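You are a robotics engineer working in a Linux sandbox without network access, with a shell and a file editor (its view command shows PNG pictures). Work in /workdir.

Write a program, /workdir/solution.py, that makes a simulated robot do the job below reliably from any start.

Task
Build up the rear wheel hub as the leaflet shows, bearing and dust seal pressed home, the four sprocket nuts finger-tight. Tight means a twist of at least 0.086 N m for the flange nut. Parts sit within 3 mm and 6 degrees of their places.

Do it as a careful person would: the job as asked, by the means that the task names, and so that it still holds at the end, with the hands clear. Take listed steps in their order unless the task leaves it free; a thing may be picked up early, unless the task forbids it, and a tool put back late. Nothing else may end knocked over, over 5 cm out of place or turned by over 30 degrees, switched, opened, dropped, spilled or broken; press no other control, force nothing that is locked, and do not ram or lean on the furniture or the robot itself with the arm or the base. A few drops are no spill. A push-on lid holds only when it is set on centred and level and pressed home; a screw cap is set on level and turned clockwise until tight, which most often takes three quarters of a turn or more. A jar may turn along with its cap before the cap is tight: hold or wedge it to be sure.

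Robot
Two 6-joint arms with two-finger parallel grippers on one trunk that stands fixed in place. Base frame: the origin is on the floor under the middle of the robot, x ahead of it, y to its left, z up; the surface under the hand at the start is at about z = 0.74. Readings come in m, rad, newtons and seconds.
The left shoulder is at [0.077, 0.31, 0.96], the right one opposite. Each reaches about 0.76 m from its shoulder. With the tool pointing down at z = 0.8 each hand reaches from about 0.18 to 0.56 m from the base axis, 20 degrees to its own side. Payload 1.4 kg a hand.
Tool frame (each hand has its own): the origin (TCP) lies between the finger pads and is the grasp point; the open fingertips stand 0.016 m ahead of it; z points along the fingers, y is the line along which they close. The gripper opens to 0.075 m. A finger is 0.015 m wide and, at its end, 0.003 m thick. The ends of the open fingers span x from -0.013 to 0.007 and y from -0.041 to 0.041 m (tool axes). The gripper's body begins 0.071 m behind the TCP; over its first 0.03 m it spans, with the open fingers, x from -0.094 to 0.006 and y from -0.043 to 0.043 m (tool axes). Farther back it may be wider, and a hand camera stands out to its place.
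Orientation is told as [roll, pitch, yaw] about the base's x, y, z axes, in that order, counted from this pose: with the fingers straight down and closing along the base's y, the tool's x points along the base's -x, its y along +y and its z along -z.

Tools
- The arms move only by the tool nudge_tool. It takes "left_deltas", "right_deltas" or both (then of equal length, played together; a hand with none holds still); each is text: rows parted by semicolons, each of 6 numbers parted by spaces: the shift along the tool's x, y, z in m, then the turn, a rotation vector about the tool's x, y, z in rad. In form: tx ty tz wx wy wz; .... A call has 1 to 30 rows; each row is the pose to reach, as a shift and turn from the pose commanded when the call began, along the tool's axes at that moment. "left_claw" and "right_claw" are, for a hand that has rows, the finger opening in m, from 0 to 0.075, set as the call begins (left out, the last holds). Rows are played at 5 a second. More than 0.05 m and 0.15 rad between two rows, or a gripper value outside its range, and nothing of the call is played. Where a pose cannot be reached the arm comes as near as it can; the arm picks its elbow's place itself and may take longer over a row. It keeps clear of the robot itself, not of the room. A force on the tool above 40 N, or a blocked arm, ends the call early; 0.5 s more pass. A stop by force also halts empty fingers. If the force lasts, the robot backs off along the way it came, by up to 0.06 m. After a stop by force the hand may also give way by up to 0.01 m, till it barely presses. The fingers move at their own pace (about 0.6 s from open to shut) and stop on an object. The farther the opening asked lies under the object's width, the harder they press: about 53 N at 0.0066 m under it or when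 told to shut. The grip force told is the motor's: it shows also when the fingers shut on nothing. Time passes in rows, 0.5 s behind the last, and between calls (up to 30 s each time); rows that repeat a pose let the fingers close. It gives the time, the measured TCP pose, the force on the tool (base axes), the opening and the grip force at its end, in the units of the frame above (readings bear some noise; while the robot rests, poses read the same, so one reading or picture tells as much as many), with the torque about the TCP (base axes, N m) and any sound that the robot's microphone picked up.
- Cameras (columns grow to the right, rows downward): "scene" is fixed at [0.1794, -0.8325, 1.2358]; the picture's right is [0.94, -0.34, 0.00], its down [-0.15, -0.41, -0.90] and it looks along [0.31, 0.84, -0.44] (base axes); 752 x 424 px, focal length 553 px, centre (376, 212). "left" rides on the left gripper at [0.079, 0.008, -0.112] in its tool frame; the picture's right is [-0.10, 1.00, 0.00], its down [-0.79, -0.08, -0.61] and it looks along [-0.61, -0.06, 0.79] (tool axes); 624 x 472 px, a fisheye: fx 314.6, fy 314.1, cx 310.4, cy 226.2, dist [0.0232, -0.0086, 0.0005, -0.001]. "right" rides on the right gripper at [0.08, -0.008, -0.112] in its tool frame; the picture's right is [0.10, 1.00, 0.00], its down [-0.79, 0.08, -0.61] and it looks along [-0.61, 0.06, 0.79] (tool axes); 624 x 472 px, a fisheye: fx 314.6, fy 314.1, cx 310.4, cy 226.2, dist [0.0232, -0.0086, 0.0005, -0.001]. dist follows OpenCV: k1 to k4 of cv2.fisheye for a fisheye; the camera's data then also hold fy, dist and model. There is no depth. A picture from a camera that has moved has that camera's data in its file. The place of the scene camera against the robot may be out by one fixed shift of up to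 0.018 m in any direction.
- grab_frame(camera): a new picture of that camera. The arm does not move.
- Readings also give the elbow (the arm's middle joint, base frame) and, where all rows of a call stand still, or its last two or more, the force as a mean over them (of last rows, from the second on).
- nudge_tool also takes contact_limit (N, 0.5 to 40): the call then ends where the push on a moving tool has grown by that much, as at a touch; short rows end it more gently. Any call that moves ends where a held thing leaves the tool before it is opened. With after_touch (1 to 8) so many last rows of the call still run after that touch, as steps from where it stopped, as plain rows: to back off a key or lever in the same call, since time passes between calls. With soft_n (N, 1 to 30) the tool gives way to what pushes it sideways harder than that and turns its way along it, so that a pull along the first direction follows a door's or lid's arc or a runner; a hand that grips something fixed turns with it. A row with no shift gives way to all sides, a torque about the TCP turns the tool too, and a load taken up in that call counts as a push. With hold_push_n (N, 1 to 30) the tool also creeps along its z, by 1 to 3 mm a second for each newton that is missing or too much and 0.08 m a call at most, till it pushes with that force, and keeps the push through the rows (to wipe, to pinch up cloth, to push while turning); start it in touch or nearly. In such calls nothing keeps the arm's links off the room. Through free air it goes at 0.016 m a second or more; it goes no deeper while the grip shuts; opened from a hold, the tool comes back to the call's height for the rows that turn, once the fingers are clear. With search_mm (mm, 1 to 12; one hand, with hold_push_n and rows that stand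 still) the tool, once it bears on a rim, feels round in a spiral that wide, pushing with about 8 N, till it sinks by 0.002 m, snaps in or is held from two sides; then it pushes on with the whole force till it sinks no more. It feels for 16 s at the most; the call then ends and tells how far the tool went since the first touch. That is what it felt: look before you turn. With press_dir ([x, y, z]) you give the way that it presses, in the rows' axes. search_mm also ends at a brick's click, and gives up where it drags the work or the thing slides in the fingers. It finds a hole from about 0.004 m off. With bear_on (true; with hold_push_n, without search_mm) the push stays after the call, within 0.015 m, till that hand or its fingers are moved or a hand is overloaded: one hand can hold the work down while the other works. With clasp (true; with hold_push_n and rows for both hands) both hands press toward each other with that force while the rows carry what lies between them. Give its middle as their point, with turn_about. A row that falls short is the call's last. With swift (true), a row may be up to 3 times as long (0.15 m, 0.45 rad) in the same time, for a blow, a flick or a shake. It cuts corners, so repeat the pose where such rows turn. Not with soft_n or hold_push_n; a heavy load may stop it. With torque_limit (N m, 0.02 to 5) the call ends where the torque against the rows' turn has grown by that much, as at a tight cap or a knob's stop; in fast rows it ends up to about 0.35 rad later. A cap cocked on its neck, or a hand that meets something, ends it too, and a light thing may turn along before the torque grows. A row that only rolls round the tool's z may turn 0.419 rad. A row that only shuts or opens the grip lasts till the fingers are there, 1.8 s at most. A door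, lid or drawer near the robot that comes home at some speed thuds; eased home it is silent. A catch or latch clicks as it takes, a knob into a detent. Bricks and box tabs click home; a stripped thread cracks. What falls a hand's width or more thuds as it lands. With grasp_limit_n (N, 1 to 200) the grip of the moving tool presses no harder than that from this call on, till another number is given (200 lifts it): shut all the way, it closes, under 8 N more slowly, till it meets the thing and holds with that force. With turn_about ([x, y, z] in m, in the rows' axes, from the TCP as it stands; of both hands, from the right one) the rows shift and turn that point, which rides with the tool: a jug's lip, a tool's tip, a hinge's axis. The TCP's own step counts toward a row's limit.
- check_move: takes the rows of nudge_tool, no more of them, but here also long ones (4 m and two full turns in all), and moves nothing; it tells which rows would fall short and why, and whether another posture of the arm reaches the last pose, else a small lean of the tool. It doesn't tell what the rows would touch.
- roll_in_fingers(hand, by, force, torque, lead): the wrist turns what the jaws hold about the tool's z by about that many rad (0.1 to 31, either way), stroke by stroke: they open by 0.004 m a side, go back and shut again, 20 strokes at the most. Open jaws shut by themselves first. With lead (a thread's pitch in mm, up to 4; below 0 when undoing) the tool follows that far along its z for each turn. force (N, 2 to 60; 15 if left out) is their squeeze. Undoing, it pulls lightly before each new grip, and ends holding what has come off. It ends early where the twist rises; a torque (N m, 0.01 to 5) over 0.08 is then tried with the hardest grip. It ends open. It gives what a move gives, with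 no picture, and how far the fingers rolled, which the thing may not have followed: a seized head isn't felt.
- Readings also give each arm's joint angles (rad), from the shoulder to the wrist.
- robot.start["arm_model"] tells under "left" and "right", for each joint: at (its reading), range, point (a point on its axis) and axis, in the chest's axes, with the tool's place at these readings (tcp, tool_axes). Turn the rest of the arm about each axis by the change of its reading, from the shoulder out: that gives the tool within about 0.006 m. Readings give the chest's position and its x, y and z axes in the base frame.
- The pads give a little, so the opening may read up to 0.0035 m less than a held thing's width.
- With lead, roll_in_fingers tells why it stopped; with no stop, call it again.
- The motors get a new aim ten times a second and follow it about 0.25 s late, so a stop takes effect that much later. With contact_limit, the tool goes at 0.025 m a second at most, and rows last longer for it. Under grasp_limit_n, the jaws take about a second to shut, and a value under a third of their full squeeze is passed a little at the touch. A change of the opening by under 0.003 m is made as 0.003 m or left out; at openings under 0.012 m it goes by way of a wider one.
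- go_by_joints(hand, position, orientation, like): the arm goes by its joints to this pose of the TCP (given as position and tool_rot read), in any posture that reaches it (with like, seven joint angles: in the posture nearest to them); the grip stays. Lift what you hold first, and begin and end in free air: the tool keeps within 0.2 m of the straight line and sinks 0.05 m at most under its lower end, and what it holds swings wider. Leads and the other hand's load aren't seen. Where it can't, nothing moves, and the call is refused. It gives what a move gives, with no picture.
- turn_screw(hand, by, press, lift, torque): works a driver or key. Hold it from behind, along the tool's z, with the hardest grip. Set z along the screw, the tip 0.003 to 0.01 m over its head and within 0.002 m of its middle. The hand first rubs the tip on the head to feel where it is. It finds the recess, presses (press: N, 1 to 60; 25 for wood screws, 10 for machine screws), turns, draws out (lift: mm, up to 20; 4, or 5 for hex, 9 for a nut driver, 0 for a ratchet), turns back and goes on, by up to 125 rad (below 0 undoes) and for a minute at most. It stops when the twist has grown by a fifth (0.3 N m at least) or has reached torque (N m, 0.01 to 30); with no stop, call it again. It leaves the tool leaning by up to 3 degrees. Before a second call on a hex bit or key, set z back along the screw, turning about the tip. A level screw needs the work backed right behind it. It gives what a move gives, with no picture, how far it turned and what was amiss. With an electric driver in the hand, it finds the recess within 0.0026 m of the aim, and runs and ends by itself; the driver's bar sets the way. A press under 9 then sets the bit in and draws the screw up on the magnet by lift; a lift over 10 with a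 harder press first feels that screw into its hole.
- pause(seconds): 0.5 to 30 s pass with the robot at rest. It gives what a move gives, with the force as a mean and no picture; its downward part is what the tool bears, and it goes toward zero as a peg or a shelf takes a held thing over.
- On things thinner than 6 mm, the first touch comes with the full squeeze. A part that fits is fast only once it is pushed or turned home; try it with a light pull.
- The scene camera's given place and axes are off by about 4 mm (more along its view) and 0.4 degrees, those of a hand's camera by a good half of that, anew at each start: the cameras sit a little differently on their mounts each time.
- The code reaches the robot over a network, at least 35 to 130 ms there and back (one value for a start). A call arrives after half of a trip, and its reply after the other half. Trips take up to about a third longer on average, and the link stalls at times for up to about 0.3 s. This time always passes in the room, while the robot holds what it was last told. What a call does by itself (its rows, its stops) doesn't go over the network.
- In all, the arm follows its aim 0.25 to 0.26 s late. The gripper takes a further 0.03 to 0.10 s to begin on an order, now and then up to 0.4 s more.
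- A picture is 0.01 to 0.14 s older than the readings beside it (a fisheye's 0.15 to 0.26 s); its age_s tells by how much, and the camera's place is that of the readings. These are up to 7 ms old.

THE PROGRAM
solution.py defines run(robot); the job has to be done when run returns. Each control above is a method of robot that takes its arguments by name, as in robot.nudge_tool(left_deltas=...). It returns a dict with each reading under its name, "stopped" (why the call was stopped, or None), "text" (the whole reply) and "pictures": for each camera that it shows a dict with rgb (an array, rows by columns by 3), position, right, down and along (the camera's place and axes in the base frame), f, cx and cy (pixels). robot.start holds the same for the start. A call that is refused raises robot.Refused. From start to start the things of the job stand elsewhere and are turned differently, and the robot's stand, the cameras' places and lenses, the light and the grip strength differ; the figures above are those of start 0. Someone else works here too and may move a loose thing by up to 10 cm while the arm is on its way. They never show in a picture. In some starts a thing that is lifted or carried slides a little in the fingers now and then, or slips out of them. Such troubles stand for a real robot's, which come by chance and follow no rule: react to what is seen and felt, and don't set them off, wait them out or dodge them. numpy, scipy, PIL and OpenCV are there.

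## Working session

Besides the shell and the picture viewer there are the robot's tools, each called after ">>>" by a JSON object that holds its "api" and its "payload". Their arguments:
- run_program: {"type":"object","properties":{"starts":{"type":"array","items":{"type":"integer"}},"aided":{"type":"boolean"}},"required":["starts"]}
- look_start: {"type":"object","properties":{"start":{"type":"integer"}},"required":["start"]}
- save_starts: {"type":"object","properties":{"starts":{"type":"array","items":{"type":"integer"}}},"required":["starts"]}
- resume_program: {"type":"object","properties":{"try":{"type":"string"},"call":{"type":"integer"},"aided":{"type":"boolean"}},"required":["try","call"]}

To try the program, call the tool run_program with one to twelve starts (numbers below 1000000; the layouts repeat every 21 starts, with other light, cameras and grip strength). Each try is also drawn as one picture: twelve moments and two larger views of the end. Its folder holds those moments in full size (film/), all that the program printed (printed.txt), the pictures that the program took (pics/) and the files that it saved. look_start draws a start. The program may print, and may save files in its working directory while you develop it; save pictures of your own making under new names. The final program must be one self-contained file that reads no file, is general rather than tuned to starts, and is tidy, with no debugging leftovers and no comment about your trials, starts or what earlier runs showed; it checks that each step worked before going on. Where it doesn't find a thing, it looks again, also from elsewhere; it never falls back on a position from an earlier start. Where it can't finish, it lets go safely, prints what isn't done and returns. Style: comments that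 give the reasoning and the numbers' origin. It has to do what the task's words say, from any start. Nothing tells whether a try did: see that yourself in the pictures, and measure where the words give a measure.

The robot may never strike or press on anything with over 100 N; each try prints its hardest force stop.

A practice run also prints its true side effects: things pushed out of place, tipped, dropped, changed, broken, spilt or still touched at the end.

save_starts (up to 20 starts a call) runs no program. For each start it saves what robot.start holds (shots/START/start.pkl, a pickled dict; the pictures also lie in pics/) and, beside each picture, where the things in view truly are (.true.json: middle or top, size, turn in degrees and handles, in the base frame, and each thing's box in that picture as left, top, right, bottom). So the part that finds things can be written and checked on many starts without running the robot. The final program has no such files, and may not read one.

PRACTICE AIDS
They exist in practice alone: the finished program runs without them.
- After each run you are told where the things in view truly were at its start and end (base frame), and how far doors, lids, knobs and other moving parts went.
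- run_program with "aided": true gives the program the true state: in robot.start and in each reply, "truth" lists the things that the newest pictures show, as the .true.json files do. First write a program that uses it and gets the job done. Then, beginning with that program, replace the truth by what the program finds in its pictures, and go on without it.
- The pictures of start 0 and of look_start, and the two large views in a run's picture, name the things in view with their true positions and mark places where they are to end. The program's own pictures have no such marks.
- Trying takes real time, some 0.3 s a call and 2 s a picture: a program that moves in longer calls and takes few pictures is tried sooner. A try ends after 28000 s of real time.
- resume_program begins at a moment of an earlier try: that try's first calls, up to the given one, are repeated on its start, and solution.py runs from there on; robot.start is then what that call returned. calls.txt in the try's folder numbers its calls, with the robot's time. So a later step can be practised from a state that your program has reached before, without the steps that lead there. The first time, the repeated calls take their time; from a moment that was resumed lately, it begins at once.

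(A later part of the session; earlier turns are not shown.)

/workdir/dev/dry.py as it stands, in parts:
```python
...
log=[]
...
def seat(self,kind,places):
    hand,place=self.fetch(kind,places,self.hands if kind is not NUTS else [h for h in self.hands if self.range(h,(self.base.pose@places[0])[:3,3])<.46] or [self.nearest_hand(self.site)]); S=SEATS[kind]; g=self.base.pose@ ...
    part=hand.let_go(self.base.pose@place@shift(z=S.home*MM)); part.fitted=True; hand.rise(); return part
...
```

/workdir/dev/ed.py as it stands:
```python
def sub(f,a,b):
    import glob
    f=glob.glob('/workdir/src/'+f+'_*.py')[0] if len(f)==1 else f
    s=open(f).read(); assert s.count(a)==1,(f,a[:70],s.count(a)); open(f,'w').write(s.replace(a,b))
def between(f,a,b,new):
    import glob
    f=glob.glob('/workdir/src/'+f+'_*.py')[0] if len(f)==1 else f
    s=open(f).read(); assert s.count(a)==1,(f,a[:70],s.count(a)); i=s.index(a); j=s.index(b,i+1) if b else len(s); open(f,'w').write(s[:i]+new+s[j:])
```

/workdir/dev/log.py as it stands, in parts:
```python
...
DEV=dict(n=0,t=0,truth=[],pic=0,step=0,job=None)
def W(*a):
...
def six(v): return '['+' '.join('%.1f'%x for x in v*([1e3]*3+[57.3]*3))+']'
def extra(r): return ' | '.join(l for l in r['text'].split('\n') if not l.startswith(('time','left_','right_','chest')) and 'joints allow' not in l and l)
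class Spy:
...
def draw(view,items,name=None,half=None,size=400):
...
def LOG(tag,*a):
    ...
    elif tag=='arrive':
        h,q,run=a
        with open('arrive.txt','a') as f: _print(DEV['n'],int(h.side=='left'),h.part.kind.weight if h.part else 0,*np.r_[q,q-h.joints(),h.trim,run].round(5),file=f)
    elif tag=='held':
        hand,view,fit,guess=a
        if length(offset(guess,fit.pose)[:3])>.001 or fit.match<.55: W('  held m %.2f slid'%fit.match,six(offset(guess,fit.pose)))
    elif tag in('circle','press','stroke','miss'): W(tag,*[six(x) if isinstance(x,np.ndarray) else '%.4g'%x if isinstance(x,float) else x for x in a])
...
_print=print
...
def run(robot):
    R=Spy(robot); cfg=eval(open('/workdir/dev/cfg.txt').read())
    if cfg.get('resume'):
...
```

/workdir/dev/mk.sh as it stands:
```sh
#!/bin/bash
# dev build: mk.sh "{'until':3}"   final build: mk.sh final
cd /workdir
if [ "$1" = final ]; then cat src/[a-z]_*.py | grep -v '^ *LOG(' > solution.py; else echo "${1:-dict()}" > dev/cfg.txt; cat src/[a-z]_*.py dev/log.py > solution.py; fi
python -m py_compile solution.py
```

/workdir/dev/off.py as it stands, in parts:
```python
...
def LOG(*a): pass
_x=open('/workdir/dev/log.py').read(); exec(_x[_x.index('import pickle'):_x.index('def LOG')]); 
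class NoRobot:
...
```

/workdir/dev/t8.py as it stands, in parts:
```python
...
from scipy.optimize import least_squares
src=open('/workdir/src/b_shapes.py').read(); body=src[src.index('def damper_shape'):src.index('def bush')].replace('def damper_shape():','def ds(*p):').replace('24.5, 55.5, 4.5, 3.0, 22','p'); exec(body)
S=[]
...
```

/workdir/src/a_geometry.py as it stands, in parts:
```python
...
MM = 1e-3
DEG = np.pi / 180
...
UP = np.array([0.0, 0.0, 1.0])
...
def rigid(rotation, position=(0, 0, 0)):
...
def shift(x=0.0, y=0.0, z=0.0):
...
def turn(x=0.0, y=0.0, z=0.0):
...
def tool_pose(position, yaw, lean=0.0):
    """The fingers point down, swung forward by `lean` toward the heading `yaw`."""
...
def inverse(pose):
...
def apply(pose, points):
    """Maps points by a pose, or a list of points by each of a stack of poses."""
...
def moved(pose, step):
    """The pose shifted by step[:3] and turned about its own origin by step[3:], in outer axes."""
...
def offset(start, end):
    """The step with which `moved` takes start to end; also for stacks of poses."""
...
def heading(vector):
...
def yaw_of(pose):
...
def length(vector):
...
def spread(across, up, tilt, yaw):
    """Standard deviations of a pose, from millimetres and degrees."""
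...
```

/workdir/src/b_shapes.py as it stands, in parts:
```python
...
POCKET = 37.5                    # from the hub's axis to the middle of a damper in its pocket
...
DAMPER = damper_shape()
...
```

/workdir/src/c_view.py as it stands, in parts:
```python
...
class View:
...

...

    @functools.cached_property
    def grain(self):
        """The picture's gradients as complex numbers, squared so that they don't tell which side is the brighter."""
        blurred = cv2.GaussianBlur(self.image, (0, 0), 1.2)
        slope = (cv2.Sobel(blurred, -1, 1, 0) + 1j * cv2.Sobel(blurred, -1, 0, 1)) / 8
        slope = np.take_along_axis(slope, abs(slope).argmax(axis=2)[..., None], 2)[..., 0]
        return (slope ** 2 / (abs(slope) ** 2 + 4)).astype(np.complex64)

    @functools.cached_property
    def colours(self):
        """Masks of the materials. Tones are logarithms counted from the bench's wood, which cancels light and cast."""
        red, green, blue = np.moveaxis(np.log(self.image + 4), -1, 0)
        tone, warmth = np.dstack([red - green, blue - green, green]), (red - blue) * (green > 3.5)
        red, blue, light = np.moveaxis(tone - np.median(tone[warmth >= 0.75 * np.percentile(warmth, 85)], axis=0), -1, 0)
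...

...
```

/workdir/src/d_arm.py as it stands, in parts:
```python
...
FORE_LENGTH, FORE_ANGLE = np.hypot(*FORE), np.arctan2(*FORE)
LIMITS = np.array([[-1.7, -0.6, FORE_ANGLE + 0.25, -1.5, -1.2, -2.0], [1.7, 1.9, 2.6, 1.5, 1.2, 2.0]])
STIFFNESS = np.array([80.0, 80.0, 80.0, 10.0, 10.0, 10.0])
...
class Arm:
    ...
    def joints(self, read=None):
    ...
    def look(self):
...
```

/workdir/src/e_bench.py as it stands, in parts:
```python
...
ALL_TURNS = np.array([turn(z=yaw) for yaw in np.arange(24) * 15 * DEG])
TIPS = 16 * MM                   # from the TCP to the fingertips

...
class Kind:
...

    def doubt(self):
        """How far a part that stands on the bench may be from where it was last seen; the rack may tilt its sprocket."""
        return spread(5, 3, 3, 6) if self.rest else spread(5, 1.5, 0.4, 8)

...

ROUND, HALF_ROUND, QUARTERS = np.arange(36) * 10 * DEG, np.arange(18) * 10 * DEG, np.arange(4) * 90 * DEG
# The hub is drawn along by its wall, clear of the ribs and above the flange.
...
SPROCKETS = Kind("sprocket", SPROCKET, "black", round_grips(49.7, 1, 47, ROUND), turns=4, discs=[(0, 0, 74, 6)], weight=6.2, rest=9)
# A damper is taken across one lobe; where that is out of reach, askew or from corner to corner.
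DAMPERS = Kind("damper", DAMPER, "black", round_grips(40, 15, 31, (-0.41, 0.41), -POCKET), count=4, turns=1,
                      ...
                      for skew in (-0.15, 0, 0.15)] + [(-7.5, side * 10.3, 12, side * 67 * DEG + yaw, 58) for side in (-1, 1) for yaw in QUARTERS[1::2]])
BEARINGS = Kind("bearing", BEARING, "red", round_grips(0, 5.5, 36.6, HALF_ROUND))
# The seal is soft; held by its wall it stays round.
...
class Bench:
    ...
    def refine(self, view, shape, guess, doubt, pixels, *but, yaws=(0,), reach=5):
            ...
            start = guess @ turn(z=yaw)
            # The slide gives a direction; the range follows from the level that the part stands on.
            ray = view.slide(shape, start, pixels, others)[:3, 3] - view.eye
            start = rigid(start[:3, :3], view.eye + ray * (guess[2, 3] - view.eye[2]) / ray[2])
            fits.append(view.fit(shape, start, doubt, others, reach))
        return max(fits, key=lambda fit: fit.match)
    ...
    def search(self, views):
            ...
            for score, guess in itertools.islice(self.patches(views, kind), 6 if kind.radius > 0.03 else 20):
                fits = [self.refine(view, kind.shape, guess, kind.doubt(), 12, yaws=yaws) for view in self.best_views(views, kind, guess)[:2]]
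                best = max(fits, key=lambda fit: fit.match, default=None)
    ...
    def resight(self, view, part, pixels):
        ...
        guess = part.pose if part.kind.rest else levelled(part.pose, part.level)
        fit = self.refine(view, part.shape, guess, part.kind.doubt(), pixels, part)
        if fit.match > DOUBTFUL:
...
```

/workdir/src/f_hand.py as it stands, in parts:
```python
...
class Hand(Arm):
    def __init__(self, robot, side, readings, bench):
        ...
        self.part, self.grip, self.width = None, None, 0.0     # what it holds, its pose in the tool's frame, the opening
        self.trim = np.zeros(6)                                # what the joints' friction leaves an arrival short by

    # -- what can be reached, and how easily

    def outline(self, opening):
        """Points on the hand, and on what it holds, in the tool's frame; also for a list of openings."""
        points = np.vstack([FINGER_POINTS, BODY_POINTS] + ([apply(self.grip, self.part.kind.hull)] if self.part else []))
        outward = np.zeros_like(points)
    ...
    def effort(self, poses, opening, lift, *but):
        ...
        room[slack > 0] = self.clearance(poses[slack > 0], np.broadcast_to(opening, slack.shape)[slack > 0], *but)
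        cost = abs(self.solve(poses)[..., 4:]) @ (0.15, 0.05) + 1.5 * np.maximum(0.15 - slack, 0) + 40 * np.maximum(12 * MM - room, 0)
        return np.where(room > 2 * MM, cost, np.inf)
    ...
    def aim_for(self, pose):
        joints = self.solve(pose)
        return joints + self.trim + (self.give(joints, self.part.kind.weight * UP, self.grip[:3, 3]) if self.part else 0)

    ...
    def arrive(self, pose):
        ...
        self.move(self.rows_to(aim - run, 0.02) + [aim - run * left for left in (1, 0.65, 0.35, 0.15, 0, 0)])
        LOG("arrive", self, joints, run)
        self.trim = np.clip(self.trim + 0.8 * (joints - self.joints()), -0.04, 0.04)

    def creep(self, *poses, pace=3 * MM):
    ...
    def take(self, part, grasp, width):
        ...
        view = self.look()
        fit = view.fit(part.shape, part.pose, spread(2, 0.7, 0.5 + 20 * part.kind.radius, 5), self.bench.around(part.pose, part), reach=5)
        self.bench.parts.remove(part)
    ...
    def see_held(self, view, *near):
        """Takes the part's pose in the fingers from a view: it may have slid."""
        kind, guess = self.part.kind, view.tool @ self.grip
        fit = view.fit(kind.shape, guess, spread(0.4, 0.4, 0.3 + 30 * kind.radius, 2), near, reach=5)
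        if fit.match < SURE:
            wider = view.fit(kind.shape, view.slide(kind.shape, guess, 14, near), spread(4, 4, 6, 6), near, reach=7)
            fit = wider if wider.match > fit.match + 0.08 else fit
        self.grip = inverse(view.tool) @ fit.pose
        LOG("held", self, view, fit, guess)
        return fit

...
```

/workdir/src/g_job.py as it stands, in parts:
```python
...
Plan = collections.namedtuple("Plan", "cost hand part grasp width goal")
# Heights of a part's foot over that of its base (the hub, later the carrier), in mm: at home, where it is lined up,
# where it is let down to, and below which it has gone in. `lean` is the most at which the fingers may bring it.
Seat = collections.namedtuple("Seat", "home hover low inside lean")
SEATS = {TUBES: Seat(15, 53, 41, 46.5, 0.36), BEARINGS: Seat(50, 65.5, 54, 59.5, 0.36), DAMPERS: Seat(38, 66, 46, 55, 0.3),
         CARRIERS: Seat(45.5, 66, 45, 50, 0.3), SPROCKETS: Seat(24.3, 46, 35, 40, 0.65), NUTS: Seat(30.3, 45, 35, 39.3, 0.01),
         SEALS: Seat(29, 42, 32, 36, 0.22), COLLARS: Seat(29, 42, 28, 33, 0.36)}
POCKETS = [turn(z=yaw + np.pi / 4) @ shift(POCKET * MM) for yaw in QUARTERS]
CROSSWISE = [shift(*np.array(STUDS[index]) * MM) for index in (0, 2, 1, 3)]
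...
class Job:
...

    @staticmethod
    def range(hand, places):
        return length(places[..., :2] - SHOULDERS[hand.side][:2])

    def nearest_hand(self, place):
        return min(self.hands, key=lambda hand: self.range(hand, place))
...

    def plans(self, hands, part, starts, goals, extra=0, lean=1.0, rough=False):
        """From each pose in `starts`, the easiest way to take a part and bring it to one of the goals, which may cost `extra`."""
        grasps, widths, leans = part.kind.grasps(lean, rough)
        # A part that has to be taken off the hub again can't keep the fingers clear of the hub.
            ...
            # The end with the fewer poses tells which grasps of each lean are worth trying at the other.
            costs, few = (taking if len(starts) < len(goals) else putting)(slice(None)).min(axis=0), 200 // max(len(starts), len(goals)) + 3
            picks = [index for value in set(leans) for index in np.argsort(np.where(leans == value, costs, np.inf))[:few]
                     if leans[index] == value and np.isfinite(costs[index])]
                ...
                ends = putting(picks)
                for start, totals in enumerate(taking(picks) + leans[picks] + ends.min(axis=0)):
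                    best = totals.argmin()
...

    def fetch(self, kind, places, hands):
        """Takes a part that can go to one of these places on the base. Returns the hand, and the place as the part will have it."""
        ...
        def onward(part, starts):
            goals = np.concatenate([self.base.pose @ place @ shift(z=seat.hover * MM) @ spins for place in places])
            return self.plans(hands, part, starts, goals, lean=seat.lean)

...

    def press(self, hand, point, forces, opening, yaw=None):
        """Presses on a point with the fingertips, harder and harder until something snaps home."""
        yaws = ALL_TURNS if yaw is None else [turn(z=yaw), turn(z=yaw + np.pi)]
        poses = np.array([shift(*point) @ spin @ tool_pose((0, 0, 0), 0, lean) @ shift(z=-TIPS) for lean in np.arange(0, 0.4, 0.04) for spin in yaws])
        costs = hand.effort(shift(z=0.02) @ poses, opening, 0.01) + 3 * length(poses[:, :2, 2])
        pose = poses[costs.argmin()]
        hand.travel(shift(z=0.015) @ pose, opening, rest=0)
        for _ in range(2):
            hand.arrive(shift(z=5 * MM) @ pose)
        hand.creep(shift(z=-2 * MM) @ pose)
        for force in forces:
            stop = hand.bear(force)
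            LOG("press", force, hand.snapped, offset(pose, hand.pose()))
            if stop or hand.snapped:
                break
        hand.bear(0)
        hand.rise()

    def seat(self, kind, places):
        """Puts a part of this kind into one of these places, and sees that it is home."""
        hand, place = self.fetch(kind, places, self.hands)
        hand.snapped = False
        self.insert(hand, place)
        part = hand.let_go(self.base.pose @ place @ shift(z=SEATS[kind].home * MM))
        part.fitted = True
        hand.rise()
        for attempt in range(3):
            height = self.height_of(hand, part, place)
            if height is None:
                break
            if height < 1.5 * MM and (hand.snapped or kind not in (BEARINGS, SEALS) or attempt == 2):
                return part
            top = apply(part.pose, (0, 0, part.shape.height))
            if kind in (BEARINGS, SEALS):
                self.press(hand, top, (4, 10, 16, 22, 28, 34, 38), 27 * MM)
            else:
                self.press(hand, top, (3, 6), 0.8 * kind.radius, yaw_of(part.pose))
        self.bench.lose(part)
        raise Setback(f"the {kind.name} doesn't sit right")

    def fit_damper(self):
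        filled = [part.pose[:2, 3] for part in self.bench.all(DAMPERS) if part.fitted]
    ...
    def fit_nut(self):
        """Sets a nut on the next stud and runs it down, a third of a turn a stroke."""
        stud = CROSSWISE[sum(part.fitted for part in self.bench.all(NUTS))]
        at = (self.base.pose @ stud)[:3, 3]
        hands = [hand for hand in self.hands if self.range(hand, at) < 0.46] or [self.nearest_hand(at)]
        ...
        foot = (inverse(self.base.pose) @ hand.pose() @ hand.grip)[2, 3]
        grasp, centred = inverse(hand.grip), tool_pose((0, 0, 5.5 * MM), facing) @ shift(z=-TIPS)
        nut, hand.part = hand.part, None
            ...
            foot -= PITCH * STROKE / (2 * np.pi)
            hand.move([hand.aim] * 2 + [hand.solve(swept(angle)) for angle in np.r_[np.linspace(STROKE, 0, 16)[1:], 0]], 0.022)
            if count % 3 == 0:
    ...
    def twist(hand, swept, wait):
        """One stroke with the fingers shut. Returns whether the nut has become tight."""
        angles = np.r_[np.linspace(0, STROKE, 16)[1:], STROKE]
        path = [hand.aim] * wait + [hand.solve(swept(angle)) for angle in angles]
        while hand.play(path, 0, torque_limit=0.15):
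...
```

View /workdir/v/m.png

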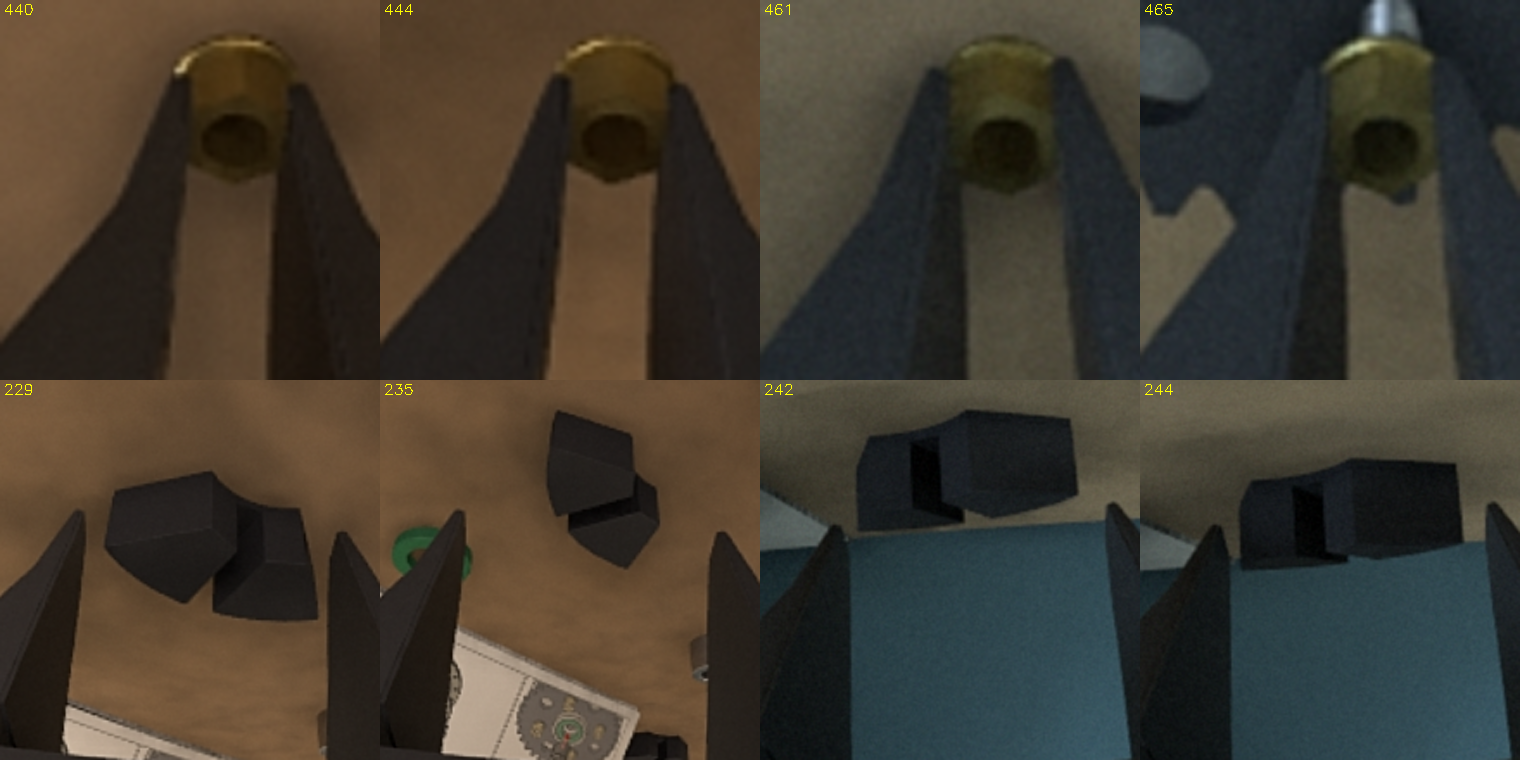

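```bash
cd /workdir; cat > /tmp/e.py <<'E'
import sys; sys.path.insert(0,'/workdir/dev')
from ed import *
sub('b','24.5, 55.5, 4.5, 3.0, 22','24.7, 55.3, 4.55, 2.85, 22')
sub('d','''LIMITS = np.array([[-1.7, -0.6, FORE_ANGLE + 0.25,''','''# The elbow stays bent by 0.36 rad: nearer the stretch, the joints' friction reads as a force that stops the arm.
LIMITS = np.array([[-1.7, -0.6, FORE_ANGLE + 0.36,''')
# grips with costs
between('e','    @functools.cache\n    def grasps','ROUND, HALF_ROUND','''    @functools.cache
    def grasps(self, leans, rough):
        """The tool's poses in the part's frame, with the width, the lean and a cost for each."""
        grasps = []
        for (x, y, z, yaw, width, *cost), lean in itertools.product(self.grips + self.rough * rough, leans):
            # The more the fingers lean, the more it is their front corner, 6 mm off the axis, that grips and that is lowest.
            corner = 5.4 * np.sin(lean)
            tips = tool_pose(np.array([x, y, z + (6 - corner) * np.sin(lean)]) * MM, yaw, lean)
            grasps.append((tips @ shift(x=-corner * MM, z=-TIPS), width * MM, lean, lean + sum(cost)))
        return [np.array(column) for column in zip(*grasps)]


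''')
sub('e','''TIPS = 16 * MM ''','''LEANS = tuple(np.arange(14) * 0.07)       # at 0.91 rad the camera comes down to the bench
TIPS = 16 * MM ''')
between('e','# A damper is taken across','BEARINGS = ','''# A damper is taken across one lobe, lightly, since it squashes. Where that is out of reach it is taken askew, or
# at worst from corner to corner, which mostly just spins it round.
DAMPERS = Kind("damper", DAMPER, "black", round_grips(40, 15, 30.6, (-0.41, 0.41), -POCKET), count=4, turns=1, squeeze=15,
               discs=[(1, 17.5, 21, 22), (1, -17.5, 21, 22)],
               rough=[(x, y, 12, yaw + skew, width, 0.1) for x, y, _, yaw, width in round_grips(40, 0, 31, (-0.5, -0.3, 0.3, 0.5), -POCKET)
                      for skew in (-0.15, 0, 0.15)]
               + [(-7.5, side * 10.3, 12, side * 67 * DEG + yaw, 58, 0.8) for side in (-1, 1) for yaw in QUARTERS[1::2]])
''')
sub('e','''    def doubt(self):
        """How far a part that stands on the bench may be from where it was last seen; the rack may tilt its sprocket."""
        return spread(5, 3, 3, 6) if self.rest else spread(5, 1.5, 0.4, 8)''','''    def doubt(self, across):
        """How far a part that stands on the bench may be from where it is thought to be; the rack may tilt its sprocket."""
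        return spread(across, 3, 3, 6) if self.rest else spread(across, 1.5, 0.4, 8)''')
sub('e','''            # The slide gives a direction; the range follows from the level that the part stands on.
            ray = view.slide(shape, start, pixels, others)[:3, 3] - view.eye
            start = rigid(start[:3, :3], view.eye + ray * (guess[2, 3] - view.eye[2]) / ray[2])
''','''            # The slide gives a direction; the range is that which departs least from the guess, above all in height.
            ray = view.slide(shape, start, pixels, others)[:3, 3] - view.eye
            weighted = ray / doubt[:3] ** 2
            start = rigid(start[:3, :3], view.eye + ray * (weighted @ (guess[:3, 3] - view.eye)) / (weighted @ ray))
''')
sub('e','guess, kind.doubt(), 12, yaws=yaws)','guess, kind.doubt(8), 12, yaws=yaws)')
sub('e','part.kind.doubt(), pixels, part)','part.kind.doubt(0.4 * pixels), pixels, part)')
# hand
sub('f','''        self.trim = np.zeros(6)                                # what the joints' friction leaves an arrival short by
''','''        # What the joints' friction leaves an arrival short by, where the last one was, and how many there were in a row.
        self.trim, self.arrival, self.arrivals = np.zeros(6), np.eye(4), 0
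''')
sub('f','''        joints = self.solve(pose)
        return joints + self.trim + (self.give''','''        joints = self.solve(moved(pose, self.trim))
        return joints + (self.give''')
sub('f','''        self.trim = np.clip(self.trim + 0.8 * (joints - self.joints()), -0.04, 0.04)
''','''        # Each arrival also has a chance error of about 1 mm, so the trim is a mean over those at one place.
        self.arrivals = self.arrivals + 1 if length(offset(self.arrival, pose)[:3]) < 0.06 else 1
        self.arrival, bound = pose, spread(6, 8, 1.5, 1.5)
        self.trim = np.clip(self.trim + offset(self.pose(), pose) / min(self.arrivals + 0.4, 3.5), -bound, bound)
''')
sub('f','LOG("arrive", self, joints, run)','LOG("arrive", self, pose)')
sub('/workdir/dev/log.py','''        h,q,run=a
        with open('arrive.txt','a') as f: _print(DEV['n'],int(h.side=='left'),h.part.kind.weight if h.part else 0,*np.r_[q,q-h.joints(),h.trim,run].round(5),file=f)''','''        h,P=a
        with open('arrive.txt','a') as f: _print(DEV['n'],int(h.side=='left'),h.part.kind.weight if h.part else 0,h.arrivals,*np.r_[P[:3,3],offset(h.pose(),P),h.trim].round(5),file=f)''')
sub('/workdir/dev/log.py',"'right_','chest'))","'right_','chest','stops so far'))")
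sub('f','1.5 * np.maximum(0.15 - slack, 0)','1.5 * np.maximum(0.2 - slack, 0)')
between('f','        kind, guess = self.part.kind, view.tool @ self.grip','        self.grip = inverse(view.tool) @ fit.pose','''        kind, guess = self.part.kind, view.tool @ self.grip
        # One picture tells little of a small part's range and tilt, so these are let be unless the part has clearly shifted.
        doubt = spread(0.3, 0.3, 0.2 + 300 * kind.radius ** 2, 2)
        fit = view.fit(kind.shape, guess, doubt, near, reach=4)
        if fit.match < SURE + 0.05:
            shifted = view.fit(kind.shape, view.slide(kind.shape, guess, 16, near), doubt * [1, 1, 1, 3, 3, 2], near, reach=7)
            fit = shifted if shifted.match > fit.match + 0.12 else fit
''')
sub('f','''spread(2, 0.7, 0.5 + 20 * part.kind.radius, 5)''','''spread(2, 0.7, 0.2 + 200 * part.kind.radius ** 2, 5)''')
sub('f','''    # -- what can be reached, and how easily
''','''    # -- what can be reached, and how easily

    def range(self, places):
        return length(places[..., :2] - self.foot(self.errors)[:2, 3])
''')
s=open('src/g_job.py').read()
s=s.replace('''    @staticmethod
    def range(hand, places):
        return length(places[..., :2] - SHOULDERS[hand.side][:2])

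''','')
import re
s=re.sub(r'self\.range\((hand|main|other), ',r'\1.range(',s)
s=s.replace('self.range(self.nearest_hand(part.pose[:2, 3]), ','self.nearest_hand(part.pose[:2, 3]).range(')
open('src/g_job.py','w').write(s)
sub('g','extra=0, lean=1.0, rough=False):','extra=0, leans=LEANS, rough=False):')
sub('g','grasps, widths, leans = part.kind.grasps(lean, rough)','grasps, widths, leans, prices = part.kind.grasps(leans, rough)')
sub('g','''            costs, few = (taking if len(starts) < len(goals) else putting)(slice(None)).min(axis=0), 200 // max(len(starts), len(goals)) + 3
''','''            costs = prices + (taking if len(starts) < len(goals) else putting)(slice(None)).min(axis=0)
            few = 200 // max(len(starts), len(goals)) + 3
''')
sub('g','taking(picks) + leans[picks] + ends','taking(picks) + prices[picks] + ends')
sub('g','def fetch(self, kind, places, hands):','def fetch(self, kind, places, hands, leans):')
sub('g','goals, lean=seat.lean)','goals, leans=leans)')
sub('g','self.fetch(kind, places, self.hands)','self.fetch(kind, places, self.hands, LEANS[:6])')
between('g','# Heights of a part','POCKETS =','''# Heights of a part's foot over that of its base (the hub, later the carrier), in mm: at home, where it is lined up,
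# where it is let down to, and below which it has gone in.
Seat = collections.namedtuple("Seat", "home hover low inside")
SEATS = {TUBES: Seat(15, 53.5, 41, 46.5), BEARINGS: Seat(50, 66, 54, 60.9), DAMPERS: Seat(38, 66.5, 46, 56), CARRIERS: Seat(45.5, 66, 45, 50),
         SPROCKETS: Seat(24.3, 46, 35, 40), NUTS: Seat(30.3, 45.5, 35, 39.5), SEALS: Seat(29, 42, 32, 36), COLLARS: Seat(29, 42, 28, 33)}
''')
sub('g','self.hands, LEANS[:6])','self.hands, LEANS[:{SPROCKETS: 10, SEALS: 4}.get(kind, 6)])')
between('g','    def press(self','    def fit_damper','''    def press(self, hand, point, forces, opening, yaw=None):
        """Presses on a point with the fingertips, harder and harder until it snaps. Returns their height over the base's foot."""
        spins = ALL_TURNS if yaw is None else [turn(z=yaw), turn(z=yaw + np.pi)]
        poses = np.array([shift(*point) @ spin @ tool_pose((0, 0, 0), 0, lean) @ shift(z=-TIPS) for lean in LEANS[:7] for spin in spins])
        costs = hand.effort(shift(z=0.02) @ poses, opening, 0.005, *self.fitted()) + 3 * length(poses[:, :2, 2])
        pose = poses[costs.argmin()]
        hand.travel(shift(z=0.015) @ pose, opening, rest=0)
        hand.arrive(shift(z=8 * MM) @ pose)
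        hand.creep(shift(z=-2 * MM) @ pose)
        for force in forces:
            stop = hand.bear(force)
            LOG("press", force, hand.snapped, offset(pose, hand.pose()))
            if stop or hand.snapped:
                break
        hand.bear(2)
        view = hand.look()
        self.see_base(view, 10)
        height = apply(inverse(self.base.pose) @ view.tool, hand.outline(opening))[:, 2].min()
        LOG("tips", height / MM)
        hand.bear(0)
        hand.rise()
        return height

    def fitted(self):
        return [part for part in self.bench.parts if part.fitted]

    def seat(self, kind, places):
        """Puts a part of this kind into one of these places, and sees that it is home."""
        hand, place = self.fetch(kind, places, self.hands, LEANS[:{SPROCKETS: 10, SEALS: 4}.get(kind, 6)])
        hand.snapped = False
        self.insert(hand, place)
        home = SEATS[kind].home * MM
        part = hand.let_go(self.base.pose @ place @ shift(z=home))
        part.fitted = True
        hand.rise()
        for attempt in range(3):
            top = apply(self.base.pose @ place, (0, 0, home + part.shape.height))
            if kind is DAMPERS:
                # Black in a dark pocket shows its height poorly, and it often hangs on a rib: it is pushed down and felt for.
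                height = self.press(hand, top, (3, 6 + 5 * attempt), 0.03, yaw_of(part.pose)) - home - part.shape.height
                if abs(height) < 2 * MM:
                    return part
                continue
            height = self.height_of(hand, part, place)
            if height is None:
                break
            if height < 1.5 * MM and (hand.snapped or kind not in (BEARINGS, SEALS) or attempt == 2):
                return part
            if kind in (BEARINGS, SEALS):
                self.press(hand, top + height * UP, (4, 10, 16, 22, 28, 34, 38), 27 * MM)
            else:
                self.press(hand, top + height * UP, (3, 6), 0.8 * kind.radius, yaw_of(part.pose))
        self.bench.lose(part)
        raise Setback(f"the {kind.name} doesn't sit right")

''')
sub('g','''        hands = [hand for hand in self.hands if hand.range(at) < 0.46] or [self.nearest_hand(at)]
        hand, _ = self.fetch(NUTS, [stud], hands)
        # The stroke is centred on the middle of the wrist's roll.
        ahead = heading(at - SHOULDERS[hand.side])
''','''        hand = self.nearest_hand(self.site)
        # A stroke is centred on the middle of the wrist's roll. There the arm reaches least far, and may need a little lean.
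        ahead = heading(at - SHOULDERS[hand.side])
        lean = next((lean for lean in LEANS[:3] if hand.slack(tool_pose(at + 0.075 * UP, ahead, lean)) > 0.1), LEANS[3])
        self.fetch(NUTS, [stud], [hand], (lean,))
''')
sub('g','tool_pose((0, 0, 5.5 * MM), facing) @ shift(z=-TIPS)','tool_pose((0, 0, 5.5 * MM), facing, lean) @ shift(z=-TIPS)')
sub('g','''            hand.move([hand.aim] * 2 + [hand.solve(swept(angle)) for angle in np.r_[np.linspace(STROKE, 0, 16)[1:], 0]], 0.022)''','''            hand.move([hand.aim] * 2 + hand.through([hand.solve(swept(angle)) for angle in np.r_[np.linspace(STROKE, 0, 17)[1:], 0]], 0.02), 0.022)''')
sub('g','''        angles = np.r_[np.linspace(0, STROKE, 16)[1:], STROKE]
        path = [hand.aim] * wait + [hand.solve(swept(angle)) for angle in angles]''','''        angles = np.r_[np.linspace(0, STROKE, 17)[1:], STROKE]
        path = [hand.aim] * wait + hand.through([hand.solve(swept(angle)) for angle in angles], 0.02)''')
sub('g','''        stud = CROSSWISE[sum(part.fitted for part in self.bench.all(NUTS))]
''','''        stud = CROSSWISE[sum(part.fitted for part in self.bench.all(NUTS)) % 4]
''')
sub('/workdir/dev/dry.py',"self.fetch(kind,places,self.hands if kind is not NUTS else [h for h in self.hands if self.range(h,(self.base.pose@places[0])[:3,3])<.46] or [self.nearest_hand(self.site)])","self.fetch(kind,places,self.hands if kind is not NUTS else [self.nearest_hand(self.site)],LEANS[:{SPROCKETS: 10, SEALS: 4,NUTS:1}.get(kind, 6)])")
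sub('/workdir/dev/log.py',"""W('  held m %.2f slid'%fit.match,six(offset(guess,fit.pose)))""","""W('  held m %.2f slid'%fit.match,six(offset(guess,fit.pose))); draw(view,[(hand.part.shape,fit.pose)],name)""")
E
python /tmp/e.py; dev/mk.sh; cd dev;  (python dry.py $(seq 0 9) > /tmp/a.txt 2>&1 & python dry.py $(seq 10 19) >/tmp/b.txt 2>&1; wait); cat /tmp/a.txt /tmp/b.txt | grep '!!\|HIT\|Error' | sed 's/ [a-z]\{3\}\.[lr](\.[0-3],\.[0-4])//g'
```

```text
3 4s rows 2164 site[ .46 -.18] c8.2 from[.65 .05] >>car.r(.0,.3) ==hub.l(.7,.8) >>tub.l(.0,.5) bea.r(.4,.6) >>dam.r(.7,1.6) >>dam.l(.5,2.1) >>dam.l(.0,1.9) dam.r(.4,.5) >>dam.l(.8,2.6) spr.r(.5,.8) !!nut 4: no way to take the nut
13 6s rows 2243 site[ .46 -.2 ] c9.4 from[.67 .03] >>nut.r(.1,.3) >>car.r(.0,.4) ==hub.l(.8,.9) >>bea.l(.0,1.0) >>dam.l(.0,1.7) dam.r(.4,.4) >>dam.l(.8,2.5) >>dam.l(.0,1.8) dam.r(.4,.5) >>col.l(.4,.9) >>sea.r(.0,.7) >>spr.r(.7,1.8) >>col.l(.0,.5) >>col.l(.0,.3) !!damper 4: no way to bring the damper
```

```bash
cd /workdir; ls; wc -l src/*
```

```text
__pycache__
an1.py
crop.py
dev
mont.py
pics
runs
shots
solution.py
src
src_old
start0
v
   93 src/a_geometry.py
  159 src/b_shapes.py
  173 src/c_view.py
  196 src/d_arm.py
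  267 src/e_bench.py
  232 src/f_hand.py
  503 src/g_job.py
 1623 total
```

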